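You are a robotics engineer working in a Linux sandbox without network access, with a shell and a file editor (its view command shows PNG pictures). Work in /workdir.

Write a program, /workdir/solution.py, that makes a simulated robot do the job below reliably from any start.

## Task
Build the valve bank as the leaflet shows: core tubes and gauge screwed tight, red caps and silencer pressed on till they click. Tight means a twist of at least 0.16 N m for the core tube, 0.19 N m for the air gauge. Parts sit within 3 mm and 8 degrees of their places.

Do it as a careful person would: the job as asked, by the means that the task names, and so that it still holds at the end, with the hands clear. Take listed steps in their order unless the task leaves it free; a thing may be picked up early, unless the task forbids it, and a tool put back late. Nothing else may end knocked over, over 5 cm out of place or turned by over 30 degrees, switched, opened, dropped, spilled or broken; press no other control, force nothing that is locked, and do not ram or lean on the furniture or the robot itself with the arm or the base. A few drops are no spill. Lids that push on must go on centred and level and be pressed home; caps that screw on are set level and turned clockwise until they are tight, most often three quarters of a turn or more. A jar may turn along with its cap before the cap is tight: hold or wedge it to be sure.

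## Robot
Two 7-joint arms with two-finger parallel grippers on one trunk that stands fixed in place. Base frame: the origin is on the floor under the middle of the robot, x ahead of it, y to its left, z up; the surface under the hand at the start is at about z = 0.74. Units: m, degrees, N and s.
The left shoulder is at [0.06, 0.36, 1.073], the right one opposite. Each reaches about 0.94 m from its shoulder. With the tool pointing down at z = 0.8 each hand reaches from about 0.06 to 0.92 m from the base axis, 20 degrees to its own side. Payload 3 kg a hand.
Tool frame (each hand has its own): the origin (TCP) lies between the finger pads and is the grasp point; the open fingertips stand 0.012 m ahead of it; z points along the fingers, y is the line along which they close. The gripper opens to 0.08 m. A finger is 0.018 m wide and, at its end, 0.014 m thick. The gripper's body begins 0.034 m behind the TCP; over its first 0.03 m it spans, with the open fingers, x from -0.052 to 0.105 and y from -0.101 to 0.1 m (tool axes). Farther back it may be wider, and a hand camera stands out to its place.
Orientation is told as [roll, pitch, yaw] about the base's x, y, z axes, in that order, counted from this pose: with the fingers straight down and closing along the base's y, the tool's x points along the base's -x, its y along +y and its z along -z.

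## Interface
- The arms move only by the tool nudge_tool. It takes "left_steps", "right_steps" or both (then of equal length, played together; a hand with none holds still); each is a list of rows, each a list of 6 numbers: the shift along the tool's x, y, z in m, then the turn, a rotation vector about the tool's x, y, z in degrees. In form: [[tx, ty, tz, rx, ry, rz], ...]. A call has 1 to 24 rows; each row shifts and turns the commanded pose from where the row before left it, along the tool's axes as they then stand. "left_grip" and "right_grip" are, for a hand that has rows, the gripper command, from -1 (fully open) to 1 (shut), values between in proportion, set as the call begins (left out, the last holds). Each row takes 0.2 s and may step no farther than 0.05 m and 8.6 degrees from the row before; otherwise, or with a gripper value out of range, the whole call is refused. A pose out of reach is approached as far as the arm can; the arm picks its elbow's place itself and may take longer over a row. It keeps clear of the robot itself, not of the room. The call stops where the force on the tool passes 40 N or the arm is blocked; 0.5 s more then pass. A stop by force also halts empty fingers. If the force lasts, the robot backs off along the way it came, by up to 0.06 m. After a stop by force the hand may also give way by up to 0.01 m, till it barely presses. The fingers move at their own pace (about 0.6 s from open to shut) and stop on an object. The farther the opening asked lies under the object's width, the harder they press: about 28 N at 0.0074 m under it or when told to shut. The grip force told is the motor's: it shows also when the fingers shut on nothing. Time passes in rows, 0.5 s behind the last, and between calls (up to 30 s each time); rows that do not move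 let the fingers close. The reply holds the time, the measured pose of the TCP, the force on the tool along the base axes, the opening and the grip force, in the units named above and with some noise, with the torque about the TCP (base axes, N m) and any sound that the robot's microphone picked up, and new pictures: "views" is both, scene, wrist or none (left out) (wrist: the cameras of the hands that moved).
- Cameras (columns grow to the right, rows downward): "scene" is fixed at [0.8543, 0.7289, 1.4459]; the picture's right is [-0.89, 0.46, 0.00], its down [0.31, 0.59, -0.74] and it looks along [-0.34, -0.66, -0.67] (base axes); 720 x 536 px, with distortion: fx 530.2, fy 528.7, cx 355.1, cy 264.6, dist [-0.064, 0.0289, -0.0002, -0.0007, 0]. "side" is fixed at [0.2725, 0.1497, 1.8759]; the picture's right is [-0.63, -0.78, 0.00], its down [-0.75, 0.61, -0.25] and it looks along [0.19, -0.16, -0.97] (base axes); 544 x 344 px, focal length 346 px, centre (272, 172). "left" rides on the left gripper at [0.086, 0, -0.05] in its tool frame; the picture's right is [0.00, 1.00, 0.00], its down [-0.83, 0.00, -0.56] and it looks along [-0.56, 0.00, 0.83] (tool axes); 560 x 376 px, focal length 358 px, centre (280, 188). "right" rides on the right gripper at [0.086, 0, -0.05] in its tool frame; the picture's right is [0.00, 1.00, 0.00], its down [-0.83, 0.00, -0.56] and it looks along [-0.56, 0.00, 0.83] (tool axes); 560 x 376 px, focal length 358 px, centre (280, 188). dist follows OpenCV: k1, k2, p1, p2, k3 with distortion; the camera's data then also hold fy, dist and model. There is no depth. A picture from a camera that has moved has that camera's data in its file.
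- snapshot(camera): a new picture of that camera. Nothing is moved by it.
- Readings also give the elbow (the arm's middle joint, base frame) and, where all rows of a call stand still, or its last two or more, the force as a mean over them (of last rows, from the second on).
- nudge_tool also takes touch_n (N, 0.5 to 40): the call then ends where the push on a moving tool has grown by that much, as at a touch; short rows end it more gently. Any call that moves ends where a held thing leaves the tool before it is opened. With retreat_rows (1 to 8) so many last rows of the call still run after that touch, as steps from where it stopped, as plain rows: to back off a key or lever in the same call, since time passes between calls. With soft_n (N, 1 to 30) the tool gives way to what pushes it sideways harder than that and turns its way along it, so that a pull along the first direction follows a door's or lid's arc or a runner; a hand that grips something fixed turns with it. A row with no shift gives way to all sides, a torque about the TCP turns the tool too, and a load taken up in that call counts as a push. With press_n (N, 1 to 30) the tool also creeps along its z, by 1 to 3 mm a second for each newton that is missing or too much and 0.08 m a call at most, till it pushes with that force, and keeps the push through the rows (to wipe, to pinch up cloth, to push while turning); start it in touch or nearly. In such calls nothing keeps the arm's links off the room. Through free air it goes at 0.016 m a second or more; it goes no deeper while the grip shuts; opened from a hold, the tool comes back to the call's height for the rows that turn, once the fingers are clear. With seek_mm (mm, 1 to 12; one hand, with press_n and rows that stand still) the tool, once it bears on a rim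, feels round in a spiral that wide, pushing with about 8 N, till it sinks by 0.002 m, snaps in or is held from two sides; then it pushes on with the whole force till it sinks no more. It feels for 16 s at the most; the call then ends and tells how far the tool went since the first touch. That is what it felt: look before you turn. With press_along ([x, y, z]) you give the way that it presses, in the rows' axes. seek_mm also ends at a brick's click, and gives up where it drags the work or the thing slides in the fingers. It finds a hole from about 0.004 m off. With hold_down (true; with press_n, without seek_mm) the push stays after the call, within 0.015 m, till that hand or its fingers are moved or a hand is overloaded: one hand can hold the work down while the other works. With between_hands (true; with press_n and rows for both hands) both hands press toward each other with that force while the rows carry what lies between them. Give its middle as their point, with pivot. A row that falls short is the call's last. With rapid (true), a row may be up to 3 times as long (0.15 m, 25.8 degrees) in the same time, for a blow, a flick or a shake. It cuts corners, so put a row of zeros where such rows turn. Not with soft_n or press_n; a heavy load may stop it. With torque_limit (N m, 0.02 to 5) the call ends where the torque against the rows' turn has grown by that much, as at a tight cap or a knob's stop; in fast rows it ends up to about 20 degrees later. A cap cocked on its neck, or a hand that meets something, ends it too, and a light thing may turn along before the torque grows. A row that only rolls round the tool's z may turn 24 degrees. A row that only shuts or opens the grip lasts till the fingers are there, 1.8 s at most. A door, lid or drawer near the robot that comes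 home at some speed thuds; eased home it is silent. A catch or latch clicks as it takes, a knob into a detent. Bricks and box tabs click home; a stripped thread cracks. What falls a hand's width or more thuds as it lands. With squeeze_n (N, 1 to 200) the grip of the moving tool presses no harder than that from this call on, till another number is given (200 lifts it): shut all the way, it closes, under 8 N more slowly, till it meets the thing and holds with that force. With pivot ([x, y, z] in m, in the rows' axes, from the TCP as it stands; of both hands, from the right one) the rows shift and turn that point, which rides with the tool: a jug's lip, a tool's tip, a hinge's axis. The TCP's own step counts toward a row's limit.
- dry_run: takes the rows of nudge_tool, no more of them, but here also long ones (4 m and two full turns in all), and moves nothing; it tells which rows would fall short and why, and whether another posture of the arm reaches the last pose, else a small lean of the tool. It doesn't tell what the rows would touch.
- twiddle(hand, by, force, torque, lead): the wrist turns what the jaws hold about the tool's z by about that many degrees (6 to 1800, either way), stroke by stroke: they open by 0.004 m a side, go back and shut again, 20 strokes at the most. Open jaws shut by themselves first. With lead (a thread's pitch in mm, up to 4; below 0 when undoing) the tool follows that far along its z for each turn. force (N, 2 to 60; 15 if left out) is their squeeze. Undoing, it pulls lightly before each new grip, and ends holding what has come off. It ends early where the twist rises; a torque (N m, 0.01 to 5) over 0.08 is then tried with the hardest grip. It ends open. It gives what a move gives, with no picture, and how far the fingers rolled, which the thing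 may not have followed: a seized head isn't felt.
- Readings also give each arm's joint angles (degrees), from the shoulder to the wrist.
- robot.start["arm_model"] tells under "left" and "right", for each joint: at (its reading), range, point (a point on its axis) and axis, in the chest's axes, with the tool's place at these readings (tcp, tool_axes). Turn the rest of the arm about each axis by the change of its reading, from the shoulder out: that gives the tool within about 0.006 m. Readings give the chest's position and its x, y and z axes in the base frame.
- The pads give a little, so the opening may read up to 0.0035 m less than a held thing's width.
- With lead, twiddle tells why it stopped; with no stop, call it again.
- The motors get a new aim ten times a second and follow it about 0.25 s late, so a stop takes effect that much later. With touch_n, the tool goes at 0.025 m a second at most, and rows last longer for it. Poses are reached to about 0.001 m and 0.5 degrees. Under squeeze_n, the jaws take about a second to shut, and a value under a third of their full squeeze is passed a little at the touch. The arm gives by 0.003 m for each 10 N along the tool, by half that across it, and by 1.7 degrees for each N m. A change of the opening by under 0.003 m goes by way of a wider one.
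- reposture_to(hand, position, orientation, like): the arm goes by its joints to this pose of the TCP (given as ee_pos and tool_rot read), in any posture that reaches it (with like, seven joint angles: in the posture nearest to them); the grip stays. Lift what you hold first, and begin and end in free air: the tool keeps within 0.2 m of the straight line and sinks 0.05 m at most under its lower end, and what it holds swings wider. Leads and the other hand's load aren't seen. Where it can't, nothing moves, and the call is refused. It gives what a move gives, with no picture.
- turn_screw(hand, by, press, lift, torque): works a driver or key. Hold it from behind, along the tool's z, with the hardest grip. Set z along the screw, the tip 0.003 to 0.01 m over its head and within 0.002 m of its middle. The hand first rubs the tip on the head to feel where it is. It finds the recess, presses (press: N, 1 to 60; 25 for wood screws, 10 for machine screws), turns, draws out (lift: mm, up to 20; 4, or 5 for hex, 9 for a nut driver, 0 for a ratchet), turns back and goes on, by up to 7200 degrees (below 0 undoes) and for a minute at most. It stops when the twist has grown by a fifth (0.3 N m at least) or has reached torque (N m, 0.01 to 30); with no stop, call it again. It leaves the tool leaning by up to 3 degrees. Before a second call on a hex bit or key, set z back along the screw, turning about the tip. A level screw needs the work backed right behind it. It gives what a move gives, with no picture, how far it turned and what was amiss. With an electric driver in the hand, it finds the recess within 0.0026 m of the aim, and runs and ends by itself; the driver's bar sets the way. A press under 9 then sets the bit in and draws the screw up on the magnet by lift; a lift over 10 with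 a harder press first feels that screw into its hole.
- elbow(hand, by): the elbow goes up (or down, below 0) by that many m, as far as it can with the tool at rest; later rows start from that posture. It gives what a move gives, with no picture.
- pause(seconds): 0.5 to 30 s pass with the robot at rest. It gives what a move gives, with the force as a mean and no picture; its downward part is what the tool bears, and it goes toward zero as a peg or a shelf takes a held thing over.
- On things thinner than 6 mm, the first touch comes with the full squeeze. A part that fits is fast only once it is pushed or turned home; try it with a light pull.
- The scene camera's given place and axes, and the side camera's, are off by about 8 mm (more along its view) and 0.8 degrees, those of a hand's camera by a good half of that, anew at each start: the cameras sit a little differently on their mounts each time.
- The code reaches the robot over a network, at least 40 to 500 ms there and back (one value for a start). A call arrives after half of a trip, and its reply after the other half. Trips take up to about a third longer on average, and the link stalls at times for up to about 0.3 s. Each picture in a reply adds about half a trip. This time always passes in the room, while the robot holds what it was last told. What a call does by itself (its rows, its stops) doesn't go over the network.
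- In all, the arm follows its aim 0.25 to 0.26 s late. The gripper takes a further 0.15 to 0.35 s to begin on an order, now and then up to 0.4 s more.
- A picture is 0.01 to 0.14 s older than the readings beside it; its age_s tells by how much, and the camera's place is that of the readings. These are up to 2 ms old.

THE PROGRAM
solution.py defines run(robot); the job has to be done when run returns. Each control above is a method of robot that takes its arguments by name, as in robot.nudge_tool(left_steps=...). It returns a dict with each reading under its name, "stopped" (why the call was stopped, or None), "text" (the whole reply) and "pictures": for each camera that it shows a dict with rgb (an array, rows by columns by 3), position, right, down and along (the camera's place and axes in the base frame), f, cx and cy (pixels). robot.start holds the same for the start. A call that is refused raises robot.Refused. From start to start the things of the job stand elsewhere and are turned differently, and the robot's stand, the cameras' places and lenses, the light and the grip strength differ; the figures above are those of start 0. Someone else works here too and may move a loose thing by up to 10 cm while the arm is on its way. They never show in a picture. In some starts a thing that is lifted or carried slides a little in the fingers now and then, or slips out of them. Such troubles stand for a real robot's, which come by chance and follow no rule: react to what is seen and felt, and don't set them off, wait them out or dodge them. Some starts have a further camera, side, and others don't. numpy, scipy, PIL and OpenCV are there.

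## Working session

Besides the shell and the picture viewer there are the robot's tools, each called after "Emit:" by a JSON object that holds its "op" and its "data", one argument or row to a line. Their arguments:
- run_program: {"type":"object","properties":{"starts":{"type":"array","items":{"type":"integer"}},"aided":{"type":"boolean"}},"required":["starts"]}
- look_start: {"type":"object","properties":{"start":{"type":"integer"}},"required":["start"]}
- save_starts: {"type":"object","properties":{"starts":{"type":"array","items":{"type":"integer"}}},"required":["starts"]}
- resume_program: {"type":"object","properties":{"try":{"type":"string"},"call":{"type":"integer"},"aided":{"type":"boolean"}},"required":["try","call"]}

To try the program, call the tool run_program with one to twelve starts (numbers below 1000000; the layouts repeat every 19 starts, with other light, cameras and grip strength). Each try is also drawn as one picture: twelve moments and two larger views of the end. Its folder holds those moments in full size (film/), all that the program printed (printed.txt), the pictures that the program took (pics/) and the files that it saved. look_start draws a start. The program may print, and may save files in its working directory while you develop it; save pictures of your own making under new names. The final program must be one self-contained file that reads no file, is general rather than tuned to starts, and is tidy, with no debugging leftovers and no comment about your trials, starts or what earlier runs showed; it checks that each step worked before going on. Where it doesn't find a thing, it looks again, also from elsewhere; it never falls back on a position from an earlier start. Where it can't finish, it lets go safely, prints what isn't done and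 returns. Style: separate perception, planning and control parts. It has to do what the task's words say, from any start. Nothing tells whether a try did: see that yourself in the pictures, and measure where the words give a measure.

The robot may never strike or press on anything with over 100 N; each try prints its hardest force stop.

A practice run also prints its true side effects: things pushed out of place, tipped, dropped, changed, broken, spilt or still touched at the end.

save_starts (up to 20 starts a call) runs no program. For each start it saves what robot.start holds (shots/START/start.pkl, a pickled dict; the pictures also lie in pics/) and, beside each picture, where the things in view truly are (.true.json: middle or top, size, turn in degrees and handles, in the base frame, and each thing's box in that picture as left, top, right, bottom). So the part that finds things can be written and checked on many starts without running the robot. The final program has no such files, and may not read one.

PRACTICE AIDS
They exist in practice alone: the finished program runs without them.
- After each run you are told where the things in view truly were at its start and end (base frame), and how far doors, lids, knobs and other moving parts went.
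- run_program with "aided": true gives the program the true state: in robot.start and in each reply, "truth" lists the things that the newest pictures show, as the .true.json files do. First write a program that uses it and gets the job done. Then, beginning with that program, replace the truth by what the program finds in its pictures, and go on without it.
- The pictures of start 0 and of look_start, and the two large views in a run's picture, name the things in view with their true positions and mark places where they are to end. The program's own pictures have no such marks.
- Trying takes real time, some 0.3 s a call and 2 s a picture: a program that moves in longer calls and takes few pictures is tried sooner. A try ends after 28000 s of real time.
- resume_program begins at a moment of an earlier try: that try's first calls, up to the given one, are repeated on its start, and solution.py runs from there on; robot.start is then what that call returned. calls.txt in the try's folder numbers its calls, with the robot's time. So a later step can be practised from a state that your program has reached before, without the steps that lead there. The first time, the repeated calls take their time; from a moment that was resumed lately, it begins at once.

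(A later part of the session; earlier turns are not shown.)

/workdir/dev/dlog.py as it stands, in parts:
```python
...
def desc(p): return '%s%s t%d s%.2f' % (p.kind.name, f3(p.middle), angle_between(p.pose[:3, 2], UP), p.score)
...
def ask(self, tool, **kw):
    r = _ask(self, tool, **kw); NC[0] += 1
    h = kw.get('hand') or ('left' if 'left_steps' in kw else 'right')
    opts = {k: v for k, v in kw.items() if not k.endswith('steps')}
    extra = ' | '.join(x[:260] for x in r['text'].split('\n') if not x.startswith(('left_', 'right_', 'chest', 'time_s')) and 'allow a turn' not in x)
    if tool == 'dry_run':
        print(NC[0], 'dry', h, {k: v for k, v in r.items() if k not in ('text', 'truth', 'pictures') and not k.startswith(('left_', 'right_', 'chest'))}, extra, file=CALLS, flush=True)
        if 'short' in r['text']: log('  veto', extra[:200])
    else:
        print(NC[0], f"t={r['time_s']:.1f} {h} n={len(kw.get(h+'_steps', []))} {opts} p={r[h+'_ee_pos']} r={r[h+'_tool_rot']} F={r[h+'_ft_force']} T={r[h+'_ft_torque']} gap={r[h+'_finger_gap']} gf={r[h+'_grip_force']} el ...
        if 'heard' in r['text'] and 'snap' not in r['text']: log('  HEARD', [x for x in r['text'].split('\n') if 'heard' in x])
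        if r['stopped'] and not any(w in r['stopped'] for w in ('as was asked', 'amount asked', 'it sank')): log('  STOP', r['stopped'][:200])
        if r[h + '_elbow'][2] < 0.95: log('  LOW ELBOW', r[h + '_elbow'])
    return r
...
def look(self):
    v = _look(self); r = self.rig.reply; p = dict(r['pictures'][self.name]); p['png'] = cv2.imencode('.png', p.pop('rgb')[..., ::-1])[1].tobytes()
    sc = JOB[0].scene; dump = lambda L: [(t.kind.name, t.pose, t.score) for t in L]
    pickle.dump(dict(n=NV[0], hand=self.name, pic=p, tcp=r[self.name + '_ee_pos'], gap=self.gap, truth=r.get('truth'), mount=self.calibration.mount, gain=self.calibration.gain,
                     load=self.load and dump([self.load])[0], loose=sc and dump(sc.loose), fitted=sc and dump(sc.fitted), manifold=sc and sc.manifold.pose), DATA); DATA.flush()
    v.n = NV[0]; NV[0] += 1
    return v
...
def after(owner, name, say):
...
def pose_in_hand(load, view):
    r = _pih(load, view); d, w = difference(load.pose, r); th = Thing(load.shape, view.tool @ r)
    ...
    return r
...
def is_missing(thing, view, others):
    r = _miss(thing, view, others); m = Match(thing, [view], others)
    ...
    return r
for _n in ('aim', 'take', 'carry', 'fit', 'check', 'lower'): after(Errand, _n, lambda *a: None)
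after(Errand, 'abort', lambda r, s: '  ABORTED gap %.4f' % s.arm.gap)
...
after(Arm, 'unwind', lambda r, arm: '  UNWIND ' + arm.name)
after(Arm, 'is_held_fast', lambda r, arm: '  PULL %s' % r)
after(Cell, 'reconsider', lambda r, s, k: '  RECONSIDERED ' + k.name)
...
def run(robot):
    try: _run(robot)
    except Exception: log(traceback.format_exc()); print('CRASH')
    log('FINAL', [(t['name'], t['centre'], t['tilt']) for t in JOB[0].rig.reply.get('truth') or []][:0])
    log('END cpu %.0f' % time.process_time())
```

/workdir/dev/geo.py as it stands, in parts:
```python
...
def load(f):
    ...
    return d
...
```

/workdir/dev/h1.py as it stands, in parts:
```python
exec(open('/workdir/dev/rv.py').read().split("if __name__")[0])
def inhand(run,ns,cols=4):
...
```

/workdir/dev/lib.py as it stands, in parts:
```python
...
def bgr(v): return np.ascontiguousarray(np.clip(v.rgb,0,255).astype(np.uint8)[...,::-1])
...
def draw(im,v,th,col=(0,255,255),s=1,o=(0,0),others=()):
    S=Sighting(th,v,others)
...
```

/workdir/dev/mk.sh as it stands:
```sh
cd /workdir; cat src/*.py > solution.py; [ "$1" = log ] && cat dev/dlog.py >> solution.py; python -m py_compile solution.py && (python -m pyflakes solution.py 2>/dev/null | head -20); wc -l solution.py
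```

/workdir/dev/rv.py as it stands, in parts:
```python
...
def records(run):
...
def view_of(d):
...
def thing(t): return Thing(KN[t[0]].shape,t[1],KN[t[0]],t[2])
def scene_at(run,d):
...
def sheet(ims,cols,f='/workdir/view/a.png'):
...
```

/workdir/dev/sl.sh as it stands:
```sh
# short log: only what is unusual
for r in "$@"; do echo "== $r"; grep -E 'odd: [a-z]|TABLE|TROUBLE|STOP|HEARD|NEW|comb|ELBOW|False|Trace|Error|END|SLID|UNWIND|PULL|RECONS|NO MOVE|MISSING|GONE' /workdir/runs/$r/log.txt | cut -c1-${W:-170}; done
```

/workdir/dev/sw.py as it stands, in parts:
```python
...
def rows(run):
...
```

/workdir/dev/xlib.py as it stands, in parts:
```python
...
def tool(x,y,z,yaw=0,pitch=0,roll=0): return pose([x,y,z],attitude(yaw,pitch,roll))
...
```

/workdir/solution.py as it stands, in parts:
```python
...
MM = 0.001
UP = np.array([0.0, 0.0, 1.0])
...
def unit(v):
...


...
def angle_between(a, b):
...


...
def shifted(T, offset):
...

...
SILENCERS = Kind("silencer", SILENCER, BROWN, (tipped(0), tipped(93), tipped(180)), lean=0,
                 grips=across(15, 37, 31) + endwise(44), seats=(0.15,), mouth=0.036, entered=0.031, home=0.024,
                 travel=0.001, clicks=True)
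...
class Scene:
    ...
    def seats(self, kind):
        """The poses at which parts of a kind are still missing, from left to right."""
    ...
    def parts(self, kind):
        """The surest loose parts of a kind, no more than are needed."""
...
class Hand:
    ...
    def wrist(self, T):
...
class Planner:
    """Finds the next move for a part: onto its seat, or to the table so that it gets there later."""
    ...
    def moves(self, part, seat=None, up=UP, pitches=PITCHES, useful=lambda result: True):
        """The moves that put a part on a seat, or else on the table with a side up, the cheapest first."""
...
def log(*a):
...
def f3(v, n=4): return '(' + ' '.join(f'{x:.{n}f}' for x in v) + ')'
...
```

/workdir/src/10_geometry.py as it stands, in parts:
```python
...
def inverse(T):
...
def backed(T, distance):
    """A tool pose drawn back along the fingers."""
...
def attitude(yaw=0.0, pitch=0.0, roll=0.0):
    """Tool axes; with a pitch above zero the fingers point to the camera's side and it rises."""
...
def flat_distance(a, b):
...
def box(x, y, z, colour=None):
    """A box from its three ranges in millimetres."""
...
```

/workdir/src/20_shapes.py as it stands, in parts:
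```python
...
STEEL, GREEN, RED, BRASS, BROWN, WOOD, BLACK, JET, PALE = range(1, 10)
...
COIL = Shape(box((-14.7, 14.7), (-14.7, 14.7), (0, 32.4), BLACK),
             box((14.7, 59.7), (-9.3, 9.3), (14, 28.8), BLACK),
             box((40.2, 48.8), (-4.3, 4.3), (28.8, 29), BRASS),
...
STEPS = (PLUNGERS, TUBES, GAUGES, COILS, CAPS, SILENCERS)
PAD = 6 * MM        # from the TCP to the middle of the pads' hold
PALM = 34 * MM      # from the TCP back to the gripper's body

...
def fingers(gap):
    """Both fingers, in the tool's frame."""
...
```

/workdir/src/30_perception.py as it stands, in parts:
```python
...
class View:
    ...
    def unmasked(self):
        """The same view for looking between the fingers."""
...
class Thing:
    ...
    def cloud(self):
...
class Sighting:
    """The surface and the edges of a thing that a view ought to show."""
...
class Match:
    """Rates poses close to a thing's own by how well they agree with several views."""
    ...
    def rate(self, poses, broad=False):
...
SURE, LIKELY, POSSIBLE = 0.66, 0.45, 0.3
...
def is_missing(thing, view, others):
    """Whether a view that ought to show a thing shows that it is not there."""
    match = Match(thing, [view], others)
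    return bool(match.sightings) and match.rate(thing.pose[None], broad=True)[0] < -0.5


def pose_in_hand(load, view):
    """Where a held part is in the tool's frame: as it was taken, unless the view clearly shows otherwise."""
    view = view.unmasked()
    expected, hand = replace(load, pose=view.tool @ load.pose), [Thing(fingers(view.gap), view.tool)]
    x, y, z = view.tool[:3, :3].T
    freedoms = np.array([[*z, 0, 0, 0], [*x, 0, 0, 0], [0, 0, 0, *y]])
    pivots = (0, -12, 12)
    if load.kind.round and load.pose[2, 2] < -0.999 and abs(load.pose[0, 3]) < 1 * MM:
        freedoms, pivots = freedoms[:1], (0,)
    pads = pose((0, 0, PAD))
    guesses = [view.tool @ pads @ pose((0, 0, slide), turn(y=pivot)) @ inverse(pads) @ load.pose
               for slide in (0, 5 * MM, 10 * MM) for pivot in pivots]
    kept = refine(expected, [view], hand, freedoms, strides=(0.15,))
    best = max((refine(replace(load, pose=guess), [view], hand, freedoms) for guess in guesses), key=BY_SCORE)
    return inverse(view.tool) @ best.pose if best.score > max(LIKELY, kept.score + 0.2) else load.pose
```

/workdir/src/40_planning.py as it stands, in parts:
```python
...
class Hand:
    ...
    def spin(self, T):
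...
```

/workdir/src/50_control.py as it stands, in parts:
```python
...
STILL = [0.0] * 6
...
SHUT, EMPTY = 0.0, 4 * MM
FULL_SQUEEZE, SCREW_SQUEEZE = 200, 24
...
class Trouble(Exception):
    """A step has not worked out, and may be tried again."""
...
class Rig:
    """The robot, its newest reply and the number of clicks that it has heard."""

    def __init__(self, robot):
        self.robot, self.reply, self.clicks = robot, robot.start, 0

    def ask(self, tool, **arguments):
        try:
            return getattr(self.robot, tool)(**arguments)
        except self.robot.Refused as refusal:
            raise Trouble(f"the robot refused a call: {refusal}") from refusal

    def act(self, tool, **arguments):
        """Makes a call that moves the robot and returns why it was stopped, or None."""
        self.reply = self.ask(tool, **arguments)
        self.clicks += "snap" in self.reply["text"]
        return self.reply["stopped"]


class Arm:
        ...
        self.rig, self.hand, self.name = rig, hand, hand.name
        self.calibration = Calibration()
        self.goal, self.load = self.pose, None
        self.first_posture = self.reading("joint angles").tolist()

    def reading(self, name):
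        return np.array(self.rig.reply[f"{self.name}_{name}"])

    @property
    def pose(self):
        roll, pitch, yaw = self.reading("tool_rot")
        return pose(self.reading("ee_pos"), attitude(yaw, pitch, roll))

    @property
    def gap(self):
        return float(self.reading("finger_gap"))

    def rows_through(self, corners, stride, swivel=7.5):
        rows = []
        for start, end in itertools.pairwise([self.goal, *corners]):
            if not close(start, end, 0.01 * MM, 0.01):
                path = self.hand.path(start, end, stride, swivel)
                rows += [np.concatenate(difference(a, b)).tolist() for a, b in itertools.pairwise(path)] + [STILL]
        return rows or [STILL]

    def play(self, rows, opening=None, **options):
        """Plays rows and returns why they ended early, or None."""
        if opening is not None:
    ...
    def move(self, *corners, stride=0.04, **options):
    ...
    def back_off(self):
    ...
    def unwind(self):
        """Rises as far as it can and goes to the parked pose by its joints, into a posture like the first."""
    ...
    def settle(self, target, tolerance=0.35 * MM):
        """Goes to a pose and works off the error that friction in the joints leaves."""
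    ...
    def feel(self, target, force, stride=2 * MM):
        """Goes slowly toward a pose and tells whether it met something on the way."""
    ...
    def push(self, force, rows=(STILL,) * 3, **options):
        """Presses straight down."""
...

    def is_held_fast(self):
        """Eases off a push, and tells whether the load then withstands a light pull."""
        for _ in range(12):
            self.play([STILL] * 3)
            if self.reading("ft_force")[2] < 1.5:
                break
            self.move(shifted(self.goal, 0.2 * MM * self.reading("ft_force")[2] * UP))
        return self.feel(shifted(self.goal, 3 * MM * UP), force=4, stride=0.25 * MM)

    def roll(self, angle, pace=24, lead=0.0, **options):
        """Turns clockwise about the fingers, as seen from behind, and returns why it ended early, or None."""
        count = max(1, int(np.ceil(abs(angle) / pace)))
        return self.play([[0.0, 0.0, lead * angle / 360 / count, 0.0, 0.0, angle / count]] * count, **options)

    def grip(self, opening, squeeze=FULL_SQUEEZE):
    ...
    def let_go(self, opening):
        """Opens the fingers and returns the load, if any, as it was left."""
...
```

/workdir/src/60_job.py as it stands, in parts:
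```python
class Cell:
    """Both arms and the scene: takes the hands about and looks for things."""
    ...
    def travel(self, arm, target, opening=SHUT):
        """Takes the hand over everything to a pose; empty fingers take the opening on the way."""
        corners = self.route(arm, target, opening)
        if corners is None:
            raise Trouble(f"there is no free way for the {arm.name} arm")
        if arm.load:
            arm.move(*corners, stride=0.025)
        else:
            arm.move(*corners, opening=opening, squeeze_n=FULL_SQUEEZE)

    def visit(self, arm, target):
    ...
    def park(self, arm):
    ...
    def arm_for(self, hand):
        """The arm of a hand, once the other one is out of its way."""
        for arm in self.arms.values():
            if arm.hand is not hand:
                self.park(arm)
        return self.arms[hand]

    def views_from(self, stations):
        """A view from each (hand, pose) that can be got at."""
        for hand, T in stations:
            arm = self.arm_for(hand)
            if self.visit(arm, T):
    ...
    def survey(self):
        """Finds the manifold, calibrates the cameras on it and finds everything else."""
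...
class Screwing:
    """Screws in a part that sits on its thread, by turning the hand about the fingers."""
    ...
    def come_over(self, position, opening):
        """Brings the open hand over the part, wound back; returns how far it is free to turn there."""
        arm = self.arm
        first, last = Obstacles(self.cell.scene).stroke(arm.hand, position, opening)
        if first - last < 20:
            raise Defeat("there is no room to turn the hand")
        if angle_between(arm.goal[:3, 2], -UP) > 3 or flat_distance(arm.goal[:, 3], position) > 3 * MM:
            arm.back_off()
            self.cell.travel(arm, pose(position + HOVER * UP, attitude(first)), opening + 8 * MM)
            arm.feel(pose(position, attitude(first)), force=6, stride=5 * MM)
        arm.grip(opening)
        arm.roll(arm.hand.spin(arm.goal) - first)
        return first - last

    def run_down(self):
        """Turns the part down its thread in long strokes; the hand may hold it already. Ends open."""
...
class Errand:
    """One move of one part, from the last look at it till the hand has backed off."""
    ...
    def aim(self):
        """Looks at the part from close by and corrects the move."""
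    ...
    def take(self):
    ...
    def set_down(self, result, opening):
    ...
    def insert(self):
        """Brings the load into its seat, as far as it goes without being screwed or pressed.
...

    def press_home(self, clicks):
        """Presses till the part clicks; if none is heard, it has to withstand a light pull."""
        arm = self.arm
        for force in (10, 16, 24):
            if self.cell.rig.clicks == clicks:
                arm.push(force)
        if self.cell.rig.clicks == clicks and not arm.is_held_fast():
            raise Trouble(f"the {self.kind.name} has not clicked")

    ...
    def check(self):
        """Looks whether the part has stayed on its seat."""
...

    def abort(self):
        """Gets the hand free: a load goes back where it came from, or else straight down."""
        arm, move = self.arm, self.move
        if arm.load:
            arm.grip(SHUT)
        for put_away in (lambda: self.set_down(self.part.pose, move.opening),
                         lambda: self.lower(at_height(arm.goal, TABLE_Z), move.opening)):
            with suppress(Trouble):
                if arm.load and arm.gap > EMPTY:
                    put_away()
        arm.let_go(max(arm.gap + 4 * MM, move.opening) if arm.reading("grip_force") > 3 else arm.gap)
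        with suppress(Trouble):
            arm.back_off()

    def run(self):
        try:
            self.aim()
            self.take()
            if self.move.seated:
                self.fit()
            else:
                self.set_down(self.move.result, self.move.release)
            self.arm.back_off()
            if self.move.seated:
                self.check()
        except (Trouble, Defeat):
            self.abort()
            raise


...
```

View /workdir/runs/012_start115/film.png

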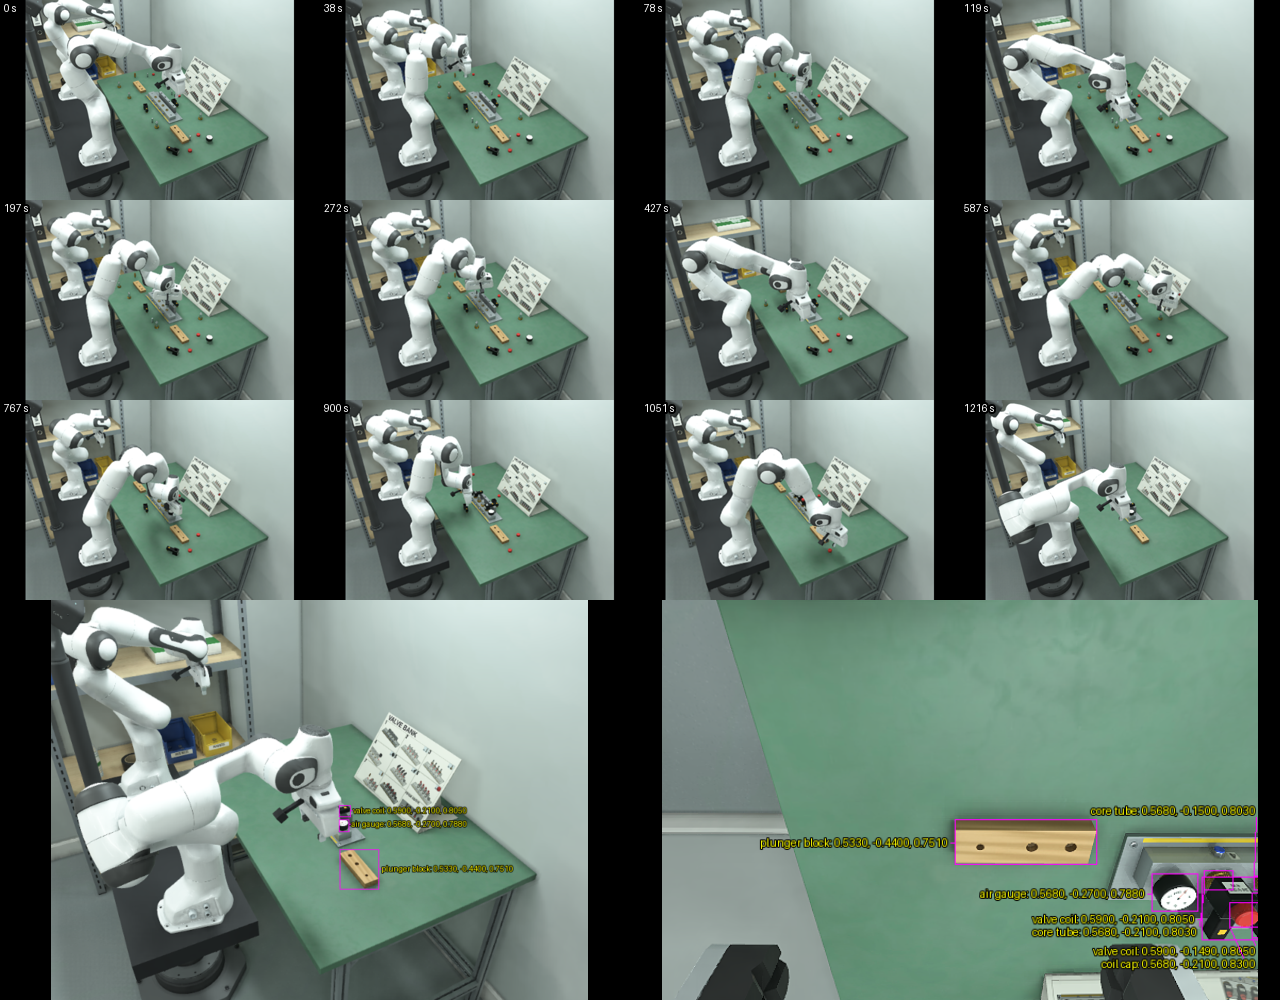

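```bash
cd /workdir && python - <<'E'
p='/workdir/src/50_control.py'; s=open(p).read()
s=s.replace('''    def rows_through(self''','''    @property
    def swivel(self):
        """How far the elbow has swung from the top, about the line from the shoulder to the wrist."""
        line = unit(self.hand.wrist(self.pose) - self.hand.shoulder)
        elbow = self.reading("elbow") - self.hand.shoulder
        return angle_between(np.cross(line, elbow), np.cross(line, UP))

    def raise_elbow(self, allowed=15):
        if self.swivel > allowed:
            self.rig.act("elbow", hand=self.name, by=0.2)

    def rows_through(self''')
open(p,'w').write(s)
p='/workdir/src/60_job.py'; s=open(p).read()
s=s.replace('''        if arm.load:
            arm.move(*corners, stride=0.025)
        else:
            arm.move(*corners, opening=opening, squeeze_n=FULL_SQUEEZE)
''','''        arm.raise_elbow()
        if arm.load:
            arm.move(*corners, stride=0.025)
        else:
            arm.move(*corners, opening=opening, squeeze_n=FULL_SQUEEZE)
        arm.raise_elbow()
''')
open(p,'w').write(s)
E
sh dev/mk.sh log; cat >> solution.py <<'E'

def run(robot):
    cell = Cell(robot); cell.survey()
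    def z(): return [t['centre'][2] for t in cell.rig.reply.get('truth') or [] if 'silencer' in t['name']]
    m = next(m for m in Planner(cell.scene, cell.scene.parts(SILENCERS)[0]).moves(cell.scene.parts(SILENCERS)[0], cell.scene.seats(SILENCERS)[0]))
    e = Errand(cell, m); arm = e.arm; e.aim(); e.take(); rel = e.insert()
    def say(w): 
        t = cell.rig.reply['text']; log('X', w, f3(arm.pose[:3, 3]), arm.reading('ft_force'), [x for x in t.split('\n') if 'heard' in x]); return 'pop' in t
    say('in'); arm.push(10); say('push'); arm.play([STILL] * 3); say('rest'); home = arm.pose
    for d in ((0, 0, 1), (1, 0, 0), (0, 1, 0), (0, 0, 1)):
        for k in range(1, 13):
            arm.play(arm.rows_through([shifted(home, np.array(d) * 0.4 * MM * k)], 1) + [STILL] * 2)
            if say(str(d)) or np.linalg.norm(arm.reading('ft_force')) > 20: break
        arm.move(shifted(home, 0.5 * MM * UP)); say('back')
        if d == (0, 0, 1) and getattr(arm, 'once', 0): break
        arm.once = 1
        arm.push(10); say('push')
    arm.let_go(rel); say('open'); arm.back_off(); arm.grip(SHUT)
    top = pose(m.result[:3, 3] + (0.043 + 0.012) * UP, arm.goal[:3, :3])
    for k in range(2):
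        arm.settle(shifted(top, 6 * MM * UP)); arm.feel(shifted(top, -6 * MM * UP), force=3, stride=1 * MM); say('touch %.4f' % top[2, 3])
        arm.push(10); say('tamp'); arm.push(16); say('tamp16'); arm.back_off(); say('off')
    cell.park(arm)
E
```

```text
2013 solution.py
```

Emit:
{"op": "run_program", "data": {
  "starts": [115,119],
  "aided": true
}}

```text
start 115: the program ran to its end; ended at 256 s after 167 calls; force stops 0; side effects: none; picture: runs/013_start115/film.png
truly, at the start (base frame, m): valve plunger middle [0.671, 0.334, 0.759], turned 9.0 degrees; valve coil middle [0.455, -0.101, 0.757], turned 166.0 degrees; valve plunger middle [0.723, -0.01, 0.759], turned 16.0 degrees; valve coil middle [0.759, 0.131, 0.757], turned -180.0 degrees; valve plunger middle [0.571, -0.509, 0.759], turned 166.0 degrees; valve coil middle [0.679, -0.14, 0.757], turned 177.0 degrees; valve plunger middle [0.435, -0.246, 0.759], turned -5.0 degrees; valve coil middle [0.42, -0.549, 0.757], turned 35.0 degrees; core tube middle [0.403, 0.099, 0.767], turned 81.0 degrees; coil cap middle [0.733, 0.342, 0.747], turned -160.0 degrees; core tube middle [0.387, 0.284, 0.767], turned 83.0 degrees; coil cap middle [0.762, -0.057, 0.747], turned -117.0 degrees; core tube middle [0.752, -0.364, 0.767], turned -64.0 degrees; coil cap middle [0.52, -0.59, 0.747], turned -91.0 degrees; core tube middle [0.438, -0.307, 0.767], turned 62.0 degrees; coil cap middle [0.643, -0.499, 0.747], turned -27.0 degrees
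truly, at the end (base frame, m): valve coil middle [0.455, -0.101, 0.757], turned 166.0 degrees; valve plunger middle [0.723, -0.01, 0.759], turned 16.0 degrees; valve coil middle [0.759, 0.131, 0.757], turned -180.0 degrees; valve plunger middle [0.571, -0.509, 0.759], turned 166.0 degrees; valve coil middle [0.679, -0.14, 0.757], turned 177.0 degrees; valve plunger middle [0.435, -0.246, 0.759], turned -5.0 degrees; valve coil middle [0.42, -0.549, 0.757], turned 35.0 degrees; core tube middle [0.403, 0.099, 0.767], turned 81.0 degrees; coil cap middle [0.733, 0.342, 0.747], turned -160.0 degrees; core tube middle [0.387, 0.284, 0.767], turned 83.0 degrees; coil cap middle [0.762, -0.057, 0.747], turned -117.0 degrees; core tube middle [0.752, -0.364, 0.767], turned -64.0 degrees; coil cap middle [0.52, -0.59, 0.747], turned -91.0 degrees; core tube middle [0.438, -0.307, 0.767], turned 62.0 degrees; coil cap middle [0.643, -0.499, 0.747], turned -27.0 degrees; air gauge middle [0.671, -0.575, 0.759], turned -179.0 degrees

start 119: the program ran to its end; ended at 269 s after 161 calls; force stops 0; side effects: none; picture: runs/013_start119/film.png
truly, at the start (base frame, m): valve plunger middle [0.533, 0.106, 0.767], turned -155.0 degrees; valve coil middle [0.649, 0.488, 0.757], turned -47.0 degrees; valve plunger middle [0.496, 0.198, 0.759], turned 0.0 degrees; valve coil middle [0.692, 0.098, 0.757], turned 47.0 degrees; valve plunger middle [0.44, -0.138, 0.759], turned -137.0 degrees; valve coil middle [0.516, -0.523, 0.757], turned 156.0 degrees; valve plunger middle [0.476, -0.428, 0.759], turned 111.0 degrees; valve coil middle [0.699, -0.294, 0.757], turned -56.0 degrees; core tube middle [0.742, 0.438, 0.767], turned -47.0 degrees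; coil cap middle [0.6, 0.301, 0.747], turned 28.0 degrees; core tube middle [0.433, 0.271, 0.767], turned -13.0 degrees; coil cap middle [0.66, 0.204, 0.747], turned 63.0 degrees; core tube middle [0.592, -0.486, 0.767], turned 120.0 degrees; coil cap middle [0.68, -0.176, 0.747], turned -120.0 degrees; core tube middle [0.619, -0.359, 0.767], turned 125.0 degrees; coil cap middle [0.437, -0.097, 0.747], turned -79.0 degrees
truly, at the end (base frame, m): valve plunger middle [0.533, 0.106, 0.767], turned -155.0 degrees; valve coil middle [0.649, 0.488, 0.757], turned -47.0 degrees; valve plunger middle [0.496, 0.198, 0.759], turned 0.0 degrees; valve coil middle [0.692, 0.098, 0.757], turned 47.0 degrees; valve plunger middle [0.44, -0.138, 0.759], turned -137.0 degrees; valve coil middle [0.516, -0.523, 0.757], turned 156.0 degrees; valve plunger middle [0.476, -0.428, 0.759], turned 111.0 degrees; valve coil middle [0.699, -0.294, 0.757], turned -56.0 degrees; core tube middle [0.742, 0.438, 0.767], turned -47.0 degrees; coil cap middle [0.6, 0.301, 0.747], turned 28.0 degrees; core tube middle [0.433, 0.271, 0.767], turned -13.0 degrees; coil cap middle [0.66, 0.204, 0.747], turned 63.0 degrees; core tube middle [0.592, -0.486, 0.767], turned 120.0 degrees; coil cap middle [0.68, -0.176, 0.747], turned -120.0 degrees; core tube middle [0.619, -0.359, 0.767], turned 125.0 degrees; coil cap middle [0.437, -0.097, 0.747], turned -79.0 degrees
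```

```bash
cd /workdir && grep -E ' X |Error|STOP' runs/013_start115/log.txt | cut -c11-110; echo; grep -E ' X |Error' runs/013_start119/log.txt | grep -B1 heard | cut -c11-110; python - <<'E'
exec(open('/workdir/dev/sw.py').read().split("if __name__")[0])
for run in ('013_start115',):
  L=list(rows(run))
  for a,x in zip(L,L[1:]):
    if 'by' in x[8]: print(x[0],x[1].name,x[2].round(2),round(x[3][2]),round(a[7]),'->',round(x[7]),x[4][:3],((x[2]-a[2])*1000).round(1))
E
grep "'by'" runs/013_start115/replies.txt | head -3 | sed 's/ p=.*q=\[[^]]*\]//' | cut -c1-200
```

```text
X in (0.5682 0.0303 0.8078) [-1.  -0.1  0.2] []
X push (0.5678 0.0309 0.8065) [-6.9  3.8  9.5] ['heard: snap']
X rest (0.5678 0.0309 0.8065) [-7.2  4.6  9.4] []
X (0, 0, 1) (0.5678 0.0309 0.8065) [-6.1  4.2  7.7] []
X (0, 0, 1) (0.5678 0.0309 0.8065) [-5.8  3.9  8.5] []
X (0, 0, 1) (0.5678 0.0309 0.8065) [-5.2  3.3  7.6] []
X (0, 0, 1) (0.5678 0.0309 0.8065) [-5.7  2.5  7.8] []
X (0, 0, 1) (0.5678 0.0309 0.8065) [-5.4  3.   5.5] []
X (0, 0, 1) (0.5678 0.0309 0.8064) [-3.7  1.5  1.4] []
X (0, 0, 1) (0.5683 0.0309 0.8098) [-0.6 -0.2 -0.5] ['heard: pop']
X back (0.5684 0.0306 0.8078) [0.4 0.4 1.3] []
X push (0.5680 0.0307 0.8067) [-4.3  1.9  9. ] ['heard: snap']
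X (1, 0, 0) (0.5680 0.0307 0.8067) [-5.1  2.6  8.9] []
X (1, 0, 0) (0.5680 0.0307 0.8067) [-7.1  2.3  9.1] []
X (1, 0, 0) (0.5681 0.0307 0.8067) [-6.9  1.7  9.9] []
X (1, 0, 0) (0.5681 0.0307 0.8067) [-10.2   4.4  12.5] []
X (1, 0, 0) (0.5681 0.0307 0.8067) [-11.4   4.4  13.6] []
X (1, 0, 0) (0.5681 0.0307 0.8066) [-10.2   4.7  11.9] []
X (1, 0, 0) (0.5682 0.0306 0.8066) [-20.8   4.9  14.9] []
X back (0.5682 0.0305 0.8066) [-19.2   5.4  12.5] []
X push (0.5682 0.0305 0.8065) [-15.7   2.3   8.2] []
X (0, 1, 0) (0.5681 0.0306 0.8065) [-15.5   0.2   7.2] []
X (0, 1, 0) (0.5681 0.0306 0.8065) [-14.1  -0.9   6.4] []
X (0, 1, 0) (0.5681 0.0306 0.8065) [-15.4   0.7   7.4] []
X (0, 1, 0) (0.5681 0.0306 0.8065) [-15.    0.3   7.7] []
X (0, 1, 0) (0.5681 0.0306 0.8065) [-13.9  -3.5   7.9] []
X (0, 1, 0) (0.5681 0.0306 0.8066) [-10.9  -7.9   5.6] []
X (0, 1, 0) (0.5680 0.0307 0.8066) [ -8.4 -17.1   2.2] []
X (0, 1, 0) (0.5680 0.0309 0.8066) [ -5.3 -22.7   1.1] []
X back (0.5679 0.0311 0.8066) [ -4.3 -21.4   0.1] []
X push (0.5679 0.0312 0.8066) [ -7.6 -20.5   8.8] []
X (0, 0, 1) (0.5679 0.0312 0.8066) [ -8.3 -19.1   9. ] []
X back (0.5679 0.0312 0.8066) [ -7.9 -20.2   8.9] []
X open (0.5679 0.0313 0.8065) [ 0.8 -0.2  0.1] []
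X touch 0.8190 (0.5681 0.0300 0.8207) [0.3 0.5 0.3] []
X tamp (0.5688 0.0296 0.8204) [-4.8  1.2 11.1] []
X tamp16 (0.5687 0.0296 0.8204) [-8.5  4.2 18. ] []
X off (0.5680 0.0295 0.8728) [-0.3  0.6 -0.3] []
X touch 0.8190 (0.5685 0.0302 0.8206) [-0.3  0.7  0.1] []
X tamp (0.5685 0.0301 0.8205) [-3.8  2.6 10.9] []
X tamp16 (0.5685 0.0301 0.8205) [-4.7  4.  14.6] []
X off (0.5684 0.0296 0.8729) [-0.6  0.2 -0.3] []

X in (0.5682 0.1293 0.8074) [ 0.1 -3.  -2.4] ['heard: snap']

X (0, 0, 1) (0.5682 0.1293 0.8073) [-0.1 -1.5  2.2] []
X (0, 0, 1) (0.5678 0.1298 0.8092) [ 1.5 -0.5 -0.1] ['heard: pop']
X back (0.5682 0.1298 0.8083) [-0.6 -2.6  2.7] []
X push (0.5682 0.1292 0.8074) [-1.  -2.4  7.9] ['heard: snap']
8 left [0.33 0.15 1.  ] 0 24 -> 13 [ 17.2 -34.   21.7] [0.4 0.1 0.2]
53 right [ 0.57 -0.12  0.9 ] 90 16 -> 12 [-12.1  20.3  37.4] [-0.1  0.3  0.1]
57 right [ 0.57 -0.12  0.92] 160 17 -> 12 [-16.   18.6  41.9] [0.1 0.1 0.2]
75 left [ 0.57 -0.12  0.93] 0 -31 -> -13 [24.5 36.5 22.9] [0.  0.2 0.5]
78 left [ 0.57 -0.12  0.93] 0 -14 -> -4 [37.9 34.3  6.4] [-0.1 -0.1  0.1]
80 left [ 0.57 -0.12  0.9 ] -90 -13 -> -3 [38.9 36.9  5.6] [ 0.1 -0.1  0.1]
167 left [0.33 0.52 1.05] 0 -18 -> -13 [-15.7 -43.2 -14.4] [0.2 0.2 0. ]
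8 t=8.5 left n=0 {'hand': 'left' 'by': 0.2} left hand out of reach, approached as far as the arm can: row 1
53 t=64.3 right n=0 {'hand': 'right' 'by': 0.2} right hand out of reach, approached as far as the arm can: row 1
57 t=69.4 right n=0 {'hand': 'right' 'by': 0.2} right hand out of reach, approached as far as the arm can: row 1
```

```bash
cd /workdir && grep -E ' X |Error' runs/013_start119/log.txt | tail -12 | cut -c11-110; grep -c pop runs/012_*/replies.txt; python dev/sw.py 013_start115 013_start119
```

```text
X push (0.5683 0.1291 0.8071) [-19.7  -2.9   8.7] []
X (0, 0, 1) (0.5683 0.1291 0.8071) [-18.5  -4.7   7.6] []
X back (0.5683 0.1291 0.8071) [-19.7  -4.6   9.4] []
X open (0.5690 0.1292 0.8068) [ 0.1 -0.8  0.2] []
X touch 0.8190 (0.5666 0.1284 0.8204) [ 0.1  1.3 -0.7] []
X tamp (0.5666 0.1283 0.8204) [-3.3  1.9  9.2] []
X tamp16 (0.5665 0.1282 0.8203) [-8.9  4.6 17.9] []
X off (0.5666 0.1284 0.8727) [-0.2 -0.5  0. ] []
X touch 0.8190 (0.5680 0.1296 0.8205) [0.2 0.2 0.3] []
X tamp (0.5680 0.1296 0.8205) [-4.1  1.6 11.1] []
X tamp16 (0.5679 0.1295 0.8204) [-5.7  2.3 15.8] []
X off (0.5657 0.1298 0.8738) [0.6 1.  0.1] []
runs/012_start115/replies.txt:0
runs/012_start116/replies.txt:0
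runs/012_start117/replies.txt:0
runs/012_start118/replies.txt:0
runs/012_start119/replies.txt:1
runs/012_start120/replies.txt:0
013_start115 elbow err 0.003
  left min y*side 0.31 min x -0.11 1 -1 -13 1 0 -1 -1 -1 -1 -1 -1
  right min y*side 0.30 min x -0.10 11 2 16 6
013_start119 elbow err 0.004
  left min y*side 0.32 min x -0.11 -11 -1 -11 -5 -8 -6 -6 -6 -6 -6
  right min y*side 0.25 min x -0.12 14 1 8 23
```

```bash
cd /workdir && cat dev/h1.py | head -12; cat > dev/h3.py <<'E'
exec(open('/workdir/dev/rv.py').read().split("if __name__")[0])
ims=[]
for a in sys.argv[1:]:
    run,n=a.split(':'); d=records(run)[int(n)]; v=view_of(d).unmasked(); load=thing(d['load']); im=bgr(v); hand=[Thing(fingers(v.gap),v.tool)]
    th=replace(load,pose=v.tool@load.pose); S=Sighting(th,v,hand); print(a,'share',round(S.share,2)); draw(im,v,th,others=hand); ims.append(im)
sheet(ims,2)
E
python dev/h3.py 012_start115:58 012_start115:69 012_start116:53 012_start115:61; grep -h ' hand v' runs/012*/log.txt | awk '{for(i=1;i<=NF;i++) if($i ~ /^s-?[0-9]/) print $i}' | sort | uniq -c | sort -k2 | awk '{printf "%s:%s ",$2,$1}' | cut -c1-700
```

```text
exec(open('/workdir/dev/rv.py').read().split("if __name__")[0])
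def inhand(run,ns,cols=4):
    R=records(run); ims=[]
    for n in ns:
        d=R[n]; v=view_of(d); L=thing(d['load']); th=Thing(L.shape,v.tool@L.pose,L.kind)
        o=np.array([160,166]); im=cv2.resize(bgr(v)[166:376,160:400],None,fx=1.4,fy=1.4,interpolation=cv2.INTER_CUBIC); draw(im,v,th,(255,0,255),1.4,o); ims.append(im)
    return ims
if __name__=='__main__':
    sheet(inhand('011_start29',[49,84,86,90,92,94,100])+inhand('011_start19',[29,37])+inhand('011_start37',[43,49,65]),4)
012_start115:58 share 0.28
012_start115:69 share 0.28
012_start116:53 share 0.6
012_start115:61 share 0.56
s-1.00:12 s0.22:1 s0.23:3 s0.24:1 s0.25:2 s0.26:1 s0.29:1 s0.30:4 s0.31:1 s0.32:4 s0.33:2 s0.34:2 s0.35:2 s0.36:4 s0.37:3 s0.38:3 s0.39:1 s0.40:5 s0.42:2 s0.43:6 s0.44:2 s0.45:4 s0.46:2 s0.47:6 s0.48:1 s0.49:3 s0.50:2 s0.51:3 s0.52:2 s0.53:2 s0.54:2 s0.55:5 s0.56:2 s0.57:1 s0.58:1 s0.59:1 s0.60:1 s0.62:1 s0.63:1 s0.64:4 s0.65:1 s0.67:1 s0.69:2 s0.72:1 s0.84:1 
```

View /workdir/view/a.png

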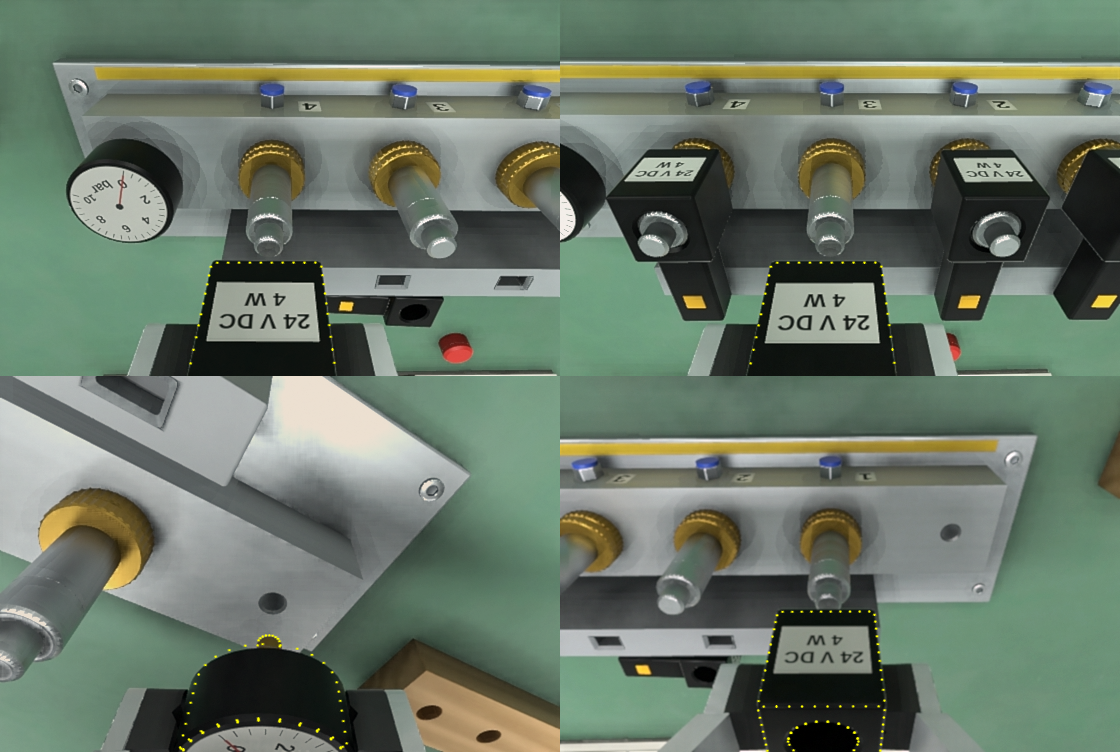

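```bash
cd /workdir && python - <<'E'
exec(open('/workdir/dev/rv.py').read().split("if __name__")[0])
d=records('012_start115')[58]; v=view_of(d); load=thing(d['load']); C=inverse(v.tool@load.pose)@v.camera
for uv in ((213,282),(322,282),(205,342),(329,342)):
    r=C[:3,:3]@np.r_[(np.array(uv)-v.centre)/v.focal,1]; t=(-0.0147-C[0,3])/r[0]; print(((C[:3,3]+t*r)*1000).round(1))
E
```

```text
[-14.7 -13.2   6.8]
[-14.7  14.4   6.9]
[-14.7 -12.5  23.4]
[-14.7  14.3  23.4]
```

```bash
cd /workdir && python - <<'E'
p='/workdir/src/20_shapes.py'; s=open(p).read()
s=s.replace("""             box((14.7, 59.7), (-9.3""","""             box((-14.9, -14.7), (-13, 13), (7, 23.4), PALE),
             box((14.7, 59.7), (-9.3""")
open(p,'w').write(s)

p='/workdir/src/30_perception.py'; s=open(p).read()
s=s.replace("""    return inverse(view.tool) @ best.pose if best.score > max(LIKELY, kept.score + 0.2) else load.pose
""","""    needed = max(LIKELY, kept.score + 0.2) if kept.score > -1 else SURE
    slid = np.linalg.norm(best.cloud - expected.cloud, axis=1).max() > 2 * MM
    return inverse(view.tool) @ best.pose if slid and best.score > needed else load.pose
""")
s=s.replace("broad=True)[0] < -0.5","broad=True)[0] < 0.5")
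open(p,'w').write(s)

p='/workdir/src/50_control.py'; s=open(p).read()
a=s.index("    def is_held_fast"); b=s.index("    def roll(")
s=s[:a]+s[b:]
s=s.replace('''        self.clicks += "snap" in self.reply["text"]
''','''        sounds = " ".join(line for line in self.reply["text"].splitlines() if line.startswith("heard"))
        self.clicks += sounds.count("snap") - sounds.count("pop")
''')
s=s.replace('''"""The robot, its newest reply and the number of clicks that it has heard."""''','''"""The robot, its newest reply, and how many parts it has heard click in and not pop out again."""''')
s=s.replace('''            self.rig.act("elbow", hand=self.name, by=0.2)
''','''            self.rig.act("elbow", hand=self.name, by=0.25)
''')
open(p,'w').write(s)

p='/workdir/src/60_job.py'; s=open(p).read()
a=s.index("    def press_home("); b=s.index("    def abort(")
s=s[:a]+'''    def press(self, clicks):
        """Presses down, harder and harder till the count of clicks has passed the given one."""
        for force in (10, 16, 24):
            self.arm.push(force)
            if self.cell.rig.clicks > clicks:
                return

    def tamp(self, part, clicks):
        """Presses on a part's top with the shut fingertips."""
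        arm = self.arm
        top = pose([*part.pose[:2, 3], part.cloud[:, 2].max() + TIPS])
        top[:3, :3] = attitude(arm.hand.spin(arm.goal))
        self.cell.travel(arm, backed(top, 0.03), SHUT)
        arm.settle(backed(top, 6 * MM))
        if arm.feel(backed(top, -3 * MM), force=3, stride=1 * MM):
            self.press(clicks)
        arm.back_off()

    def fit(self):
        arm, kind, rig = self.arm, self.kind, self.cell.rig
        fitted, clicks = Thing(kind.shape, self.move.result, kind), rig.clicks
        release = self.insert()
        if kind.clicks:
            self.press(clicks)
        if kind.thread and angle_between(arm.goal[:3, 2], -UP) < 3:
            arm.load = None
        else:
            arm.let_go(release)
        if kind.thread:
            Screwing(self.cell, arm, kind, fitted.pose).run()
        arm.back_off()
        if is_missing(fitted, arm.look(), self.scene.things) and not kind.thread:
            raise Trouble(f"the {kind.name} is not seen on its seat")
        for part in (fitted, *reversed(self.scene.fitted)):
            if kind.clicks and part.kind.clicks and rig.clicks <= clicks:
                self.tamp(part, clicks)
        if kind.clicks and rig.clicks <= clicks:
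            raise Trouble(f"the {kind.name} has not clicked")
        self.scene.fitted.append(fitted)

'''+s[b:]
s=s.replace('''                self.set_down(self.move.result, self.move.release)
            self.arm.back_off()
            if self.move.seated:
                self.check()
''','''                self.set_down(self.move.result, self.move.release)
                self.arm.back_off()
''')
s=s.replace('''                self.park(arm)
        return self.arms[hand]
''','''                self.park(arm)
        arm = self.arms[hand]
        arm.raise_elbow()
        if arm.swivel > 35:
            arm.unwind()
        return arm
''')
s=s.replace('''        arm.roll(arm.hand.spin(arm.goal) - first)
        return first - last
''','''        arm.roll(arm.hand.spin(arm.goal) - first)
        arm.raise_elbow(allowed=35)
        return first - last
''')
open(p,'w').write(s)
p='/workdir/src/20_shapes.py'; s=open(p).read()
s=s.replace("PALM = 34 * MM ","TIPS = 13 * MM      # from the TCP to the shut fingers' tips\nPALM = 34 * MM ")
open(p,'w').write(s)
p='dev/dlog.py'; s=open(p).read()
s=s.replace("'fit', 'check', 'lower')","'fit', 'lower')").replace("after(Arm, 'is_held_fast', lambda r, arm: '  PULL %s' % r)","after(Errand, 'tamp', lambda r, s, p, c: '  TAMP %s %d' % (desc(p), s.cell.rig.clicks - c))")
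s=s.replace("if r[h + '_elbow'][2] < 0.95:","if 'leant' in r['text']: log('  LEANT', extra[:100])\n        if r[h + '_elbow'][2] < 0.95:")
open(p,'w').write(s)
E
sed -i 's/PULL/TAMP|LEANT/' dev/sl.sh; sh dev/mk.sh log; cat > dev/h4.py <<'E'
exec(open('/workdir/dev/rv.py').read().split("if __name__")[0])
# is_missing scores with and without the part there; in-hand check
for run in sys.argv[1:]:
    R=records(run); out={}; sl=0
    for d in R:
        if d['load']:
            load=thing(d['load']); P=pose_in_hand(load,view_of(d)); sl+=P is not load.pose
        elif d['fitted'] is not None and d['n']>28:
            sc=scene_at(run,d); v=view_of(d)
            for k in STEPS:
                if sc.seats(k):
                    for seat in sc.seats(k):
                        if flat_distance(seat[:,3],v.tool[:,3])>0.05 and flat_distance(seat[:,3],v.tool[:,3])<0.07:
                            th=Thing(k.shape,seat,k); m=Match(th,[v],sc.things)
                            if m.sightings: out.setdefault(k.name,[]).append(round(float(m.rate(seat[None],True)[0]),2))
                    break
    print(run,'slid',sl,out)
E
python dev/h4.py 012_start115 012_start116 012_start118 | cut -c1-400
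```

```text
2025 solution.py
012_start115 slid 0 {'plunger': [0.42, 0.39], 'core tube': [-0.27, 0.06, 0.04], 'coil': [-0.1, -0.14, -0.31], 'cap': [-0.34, -0.3, -0.31]}
012_start116 slid 0 {'plunger': [0.43, -0.12, 0.42], 'core tube': [-0.03, 0.07, -0.25], 'coil': [-0.11, -0.18, -0.14], 'cap': [-0.4, -0.3, -0.31]}
012_start118 slid 0 {'plunger': [0.14, 0.43, 0.41], 'core tube': [-0.1, -0.15, -0.05], 'coil': [-0.46, -0.45, -0.47], 'cap': [-0.33, -0.34, -0.35]}
```

```bash
cd /workdir && python - <<'E'
p='/workdir/src/30_perception.py'; s=open(p).read()
s=s.replace("broad=True)[0] < 0.5","broad=True)[0] < 0.6"); open(p,'w').write(s)
p='/workdir/src/60_job.py'; s=open(p).read()
s=s.replace("if is_missing(fitted, arm.look(), self.scene.things) and not kind.thread:","if not kind.thread and is_missing(fitted, arm.look(), self.scene.things):"); open(p,'w').write(s)
p='dev/dlog.py'; s=open(p).read()
s=s.replace("    log('FINAL', [(t['name'], t['centre'], t['tilt']) for t in JOB[0].rig.reply.get('truth') or []][:0])\n","").replace("log('END cpu %.0f' % time.process_time())","import resource; log('END cpu %.0f' % time.process_time(), 'MB', resource.getrusage(0).ru_maxrss // 1024, 'clicks', JOB[0].rig.clicks)")
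open(p,'w').write(s)
E
sh dev/mk.sh log
```

```text
2024 solution.py
```

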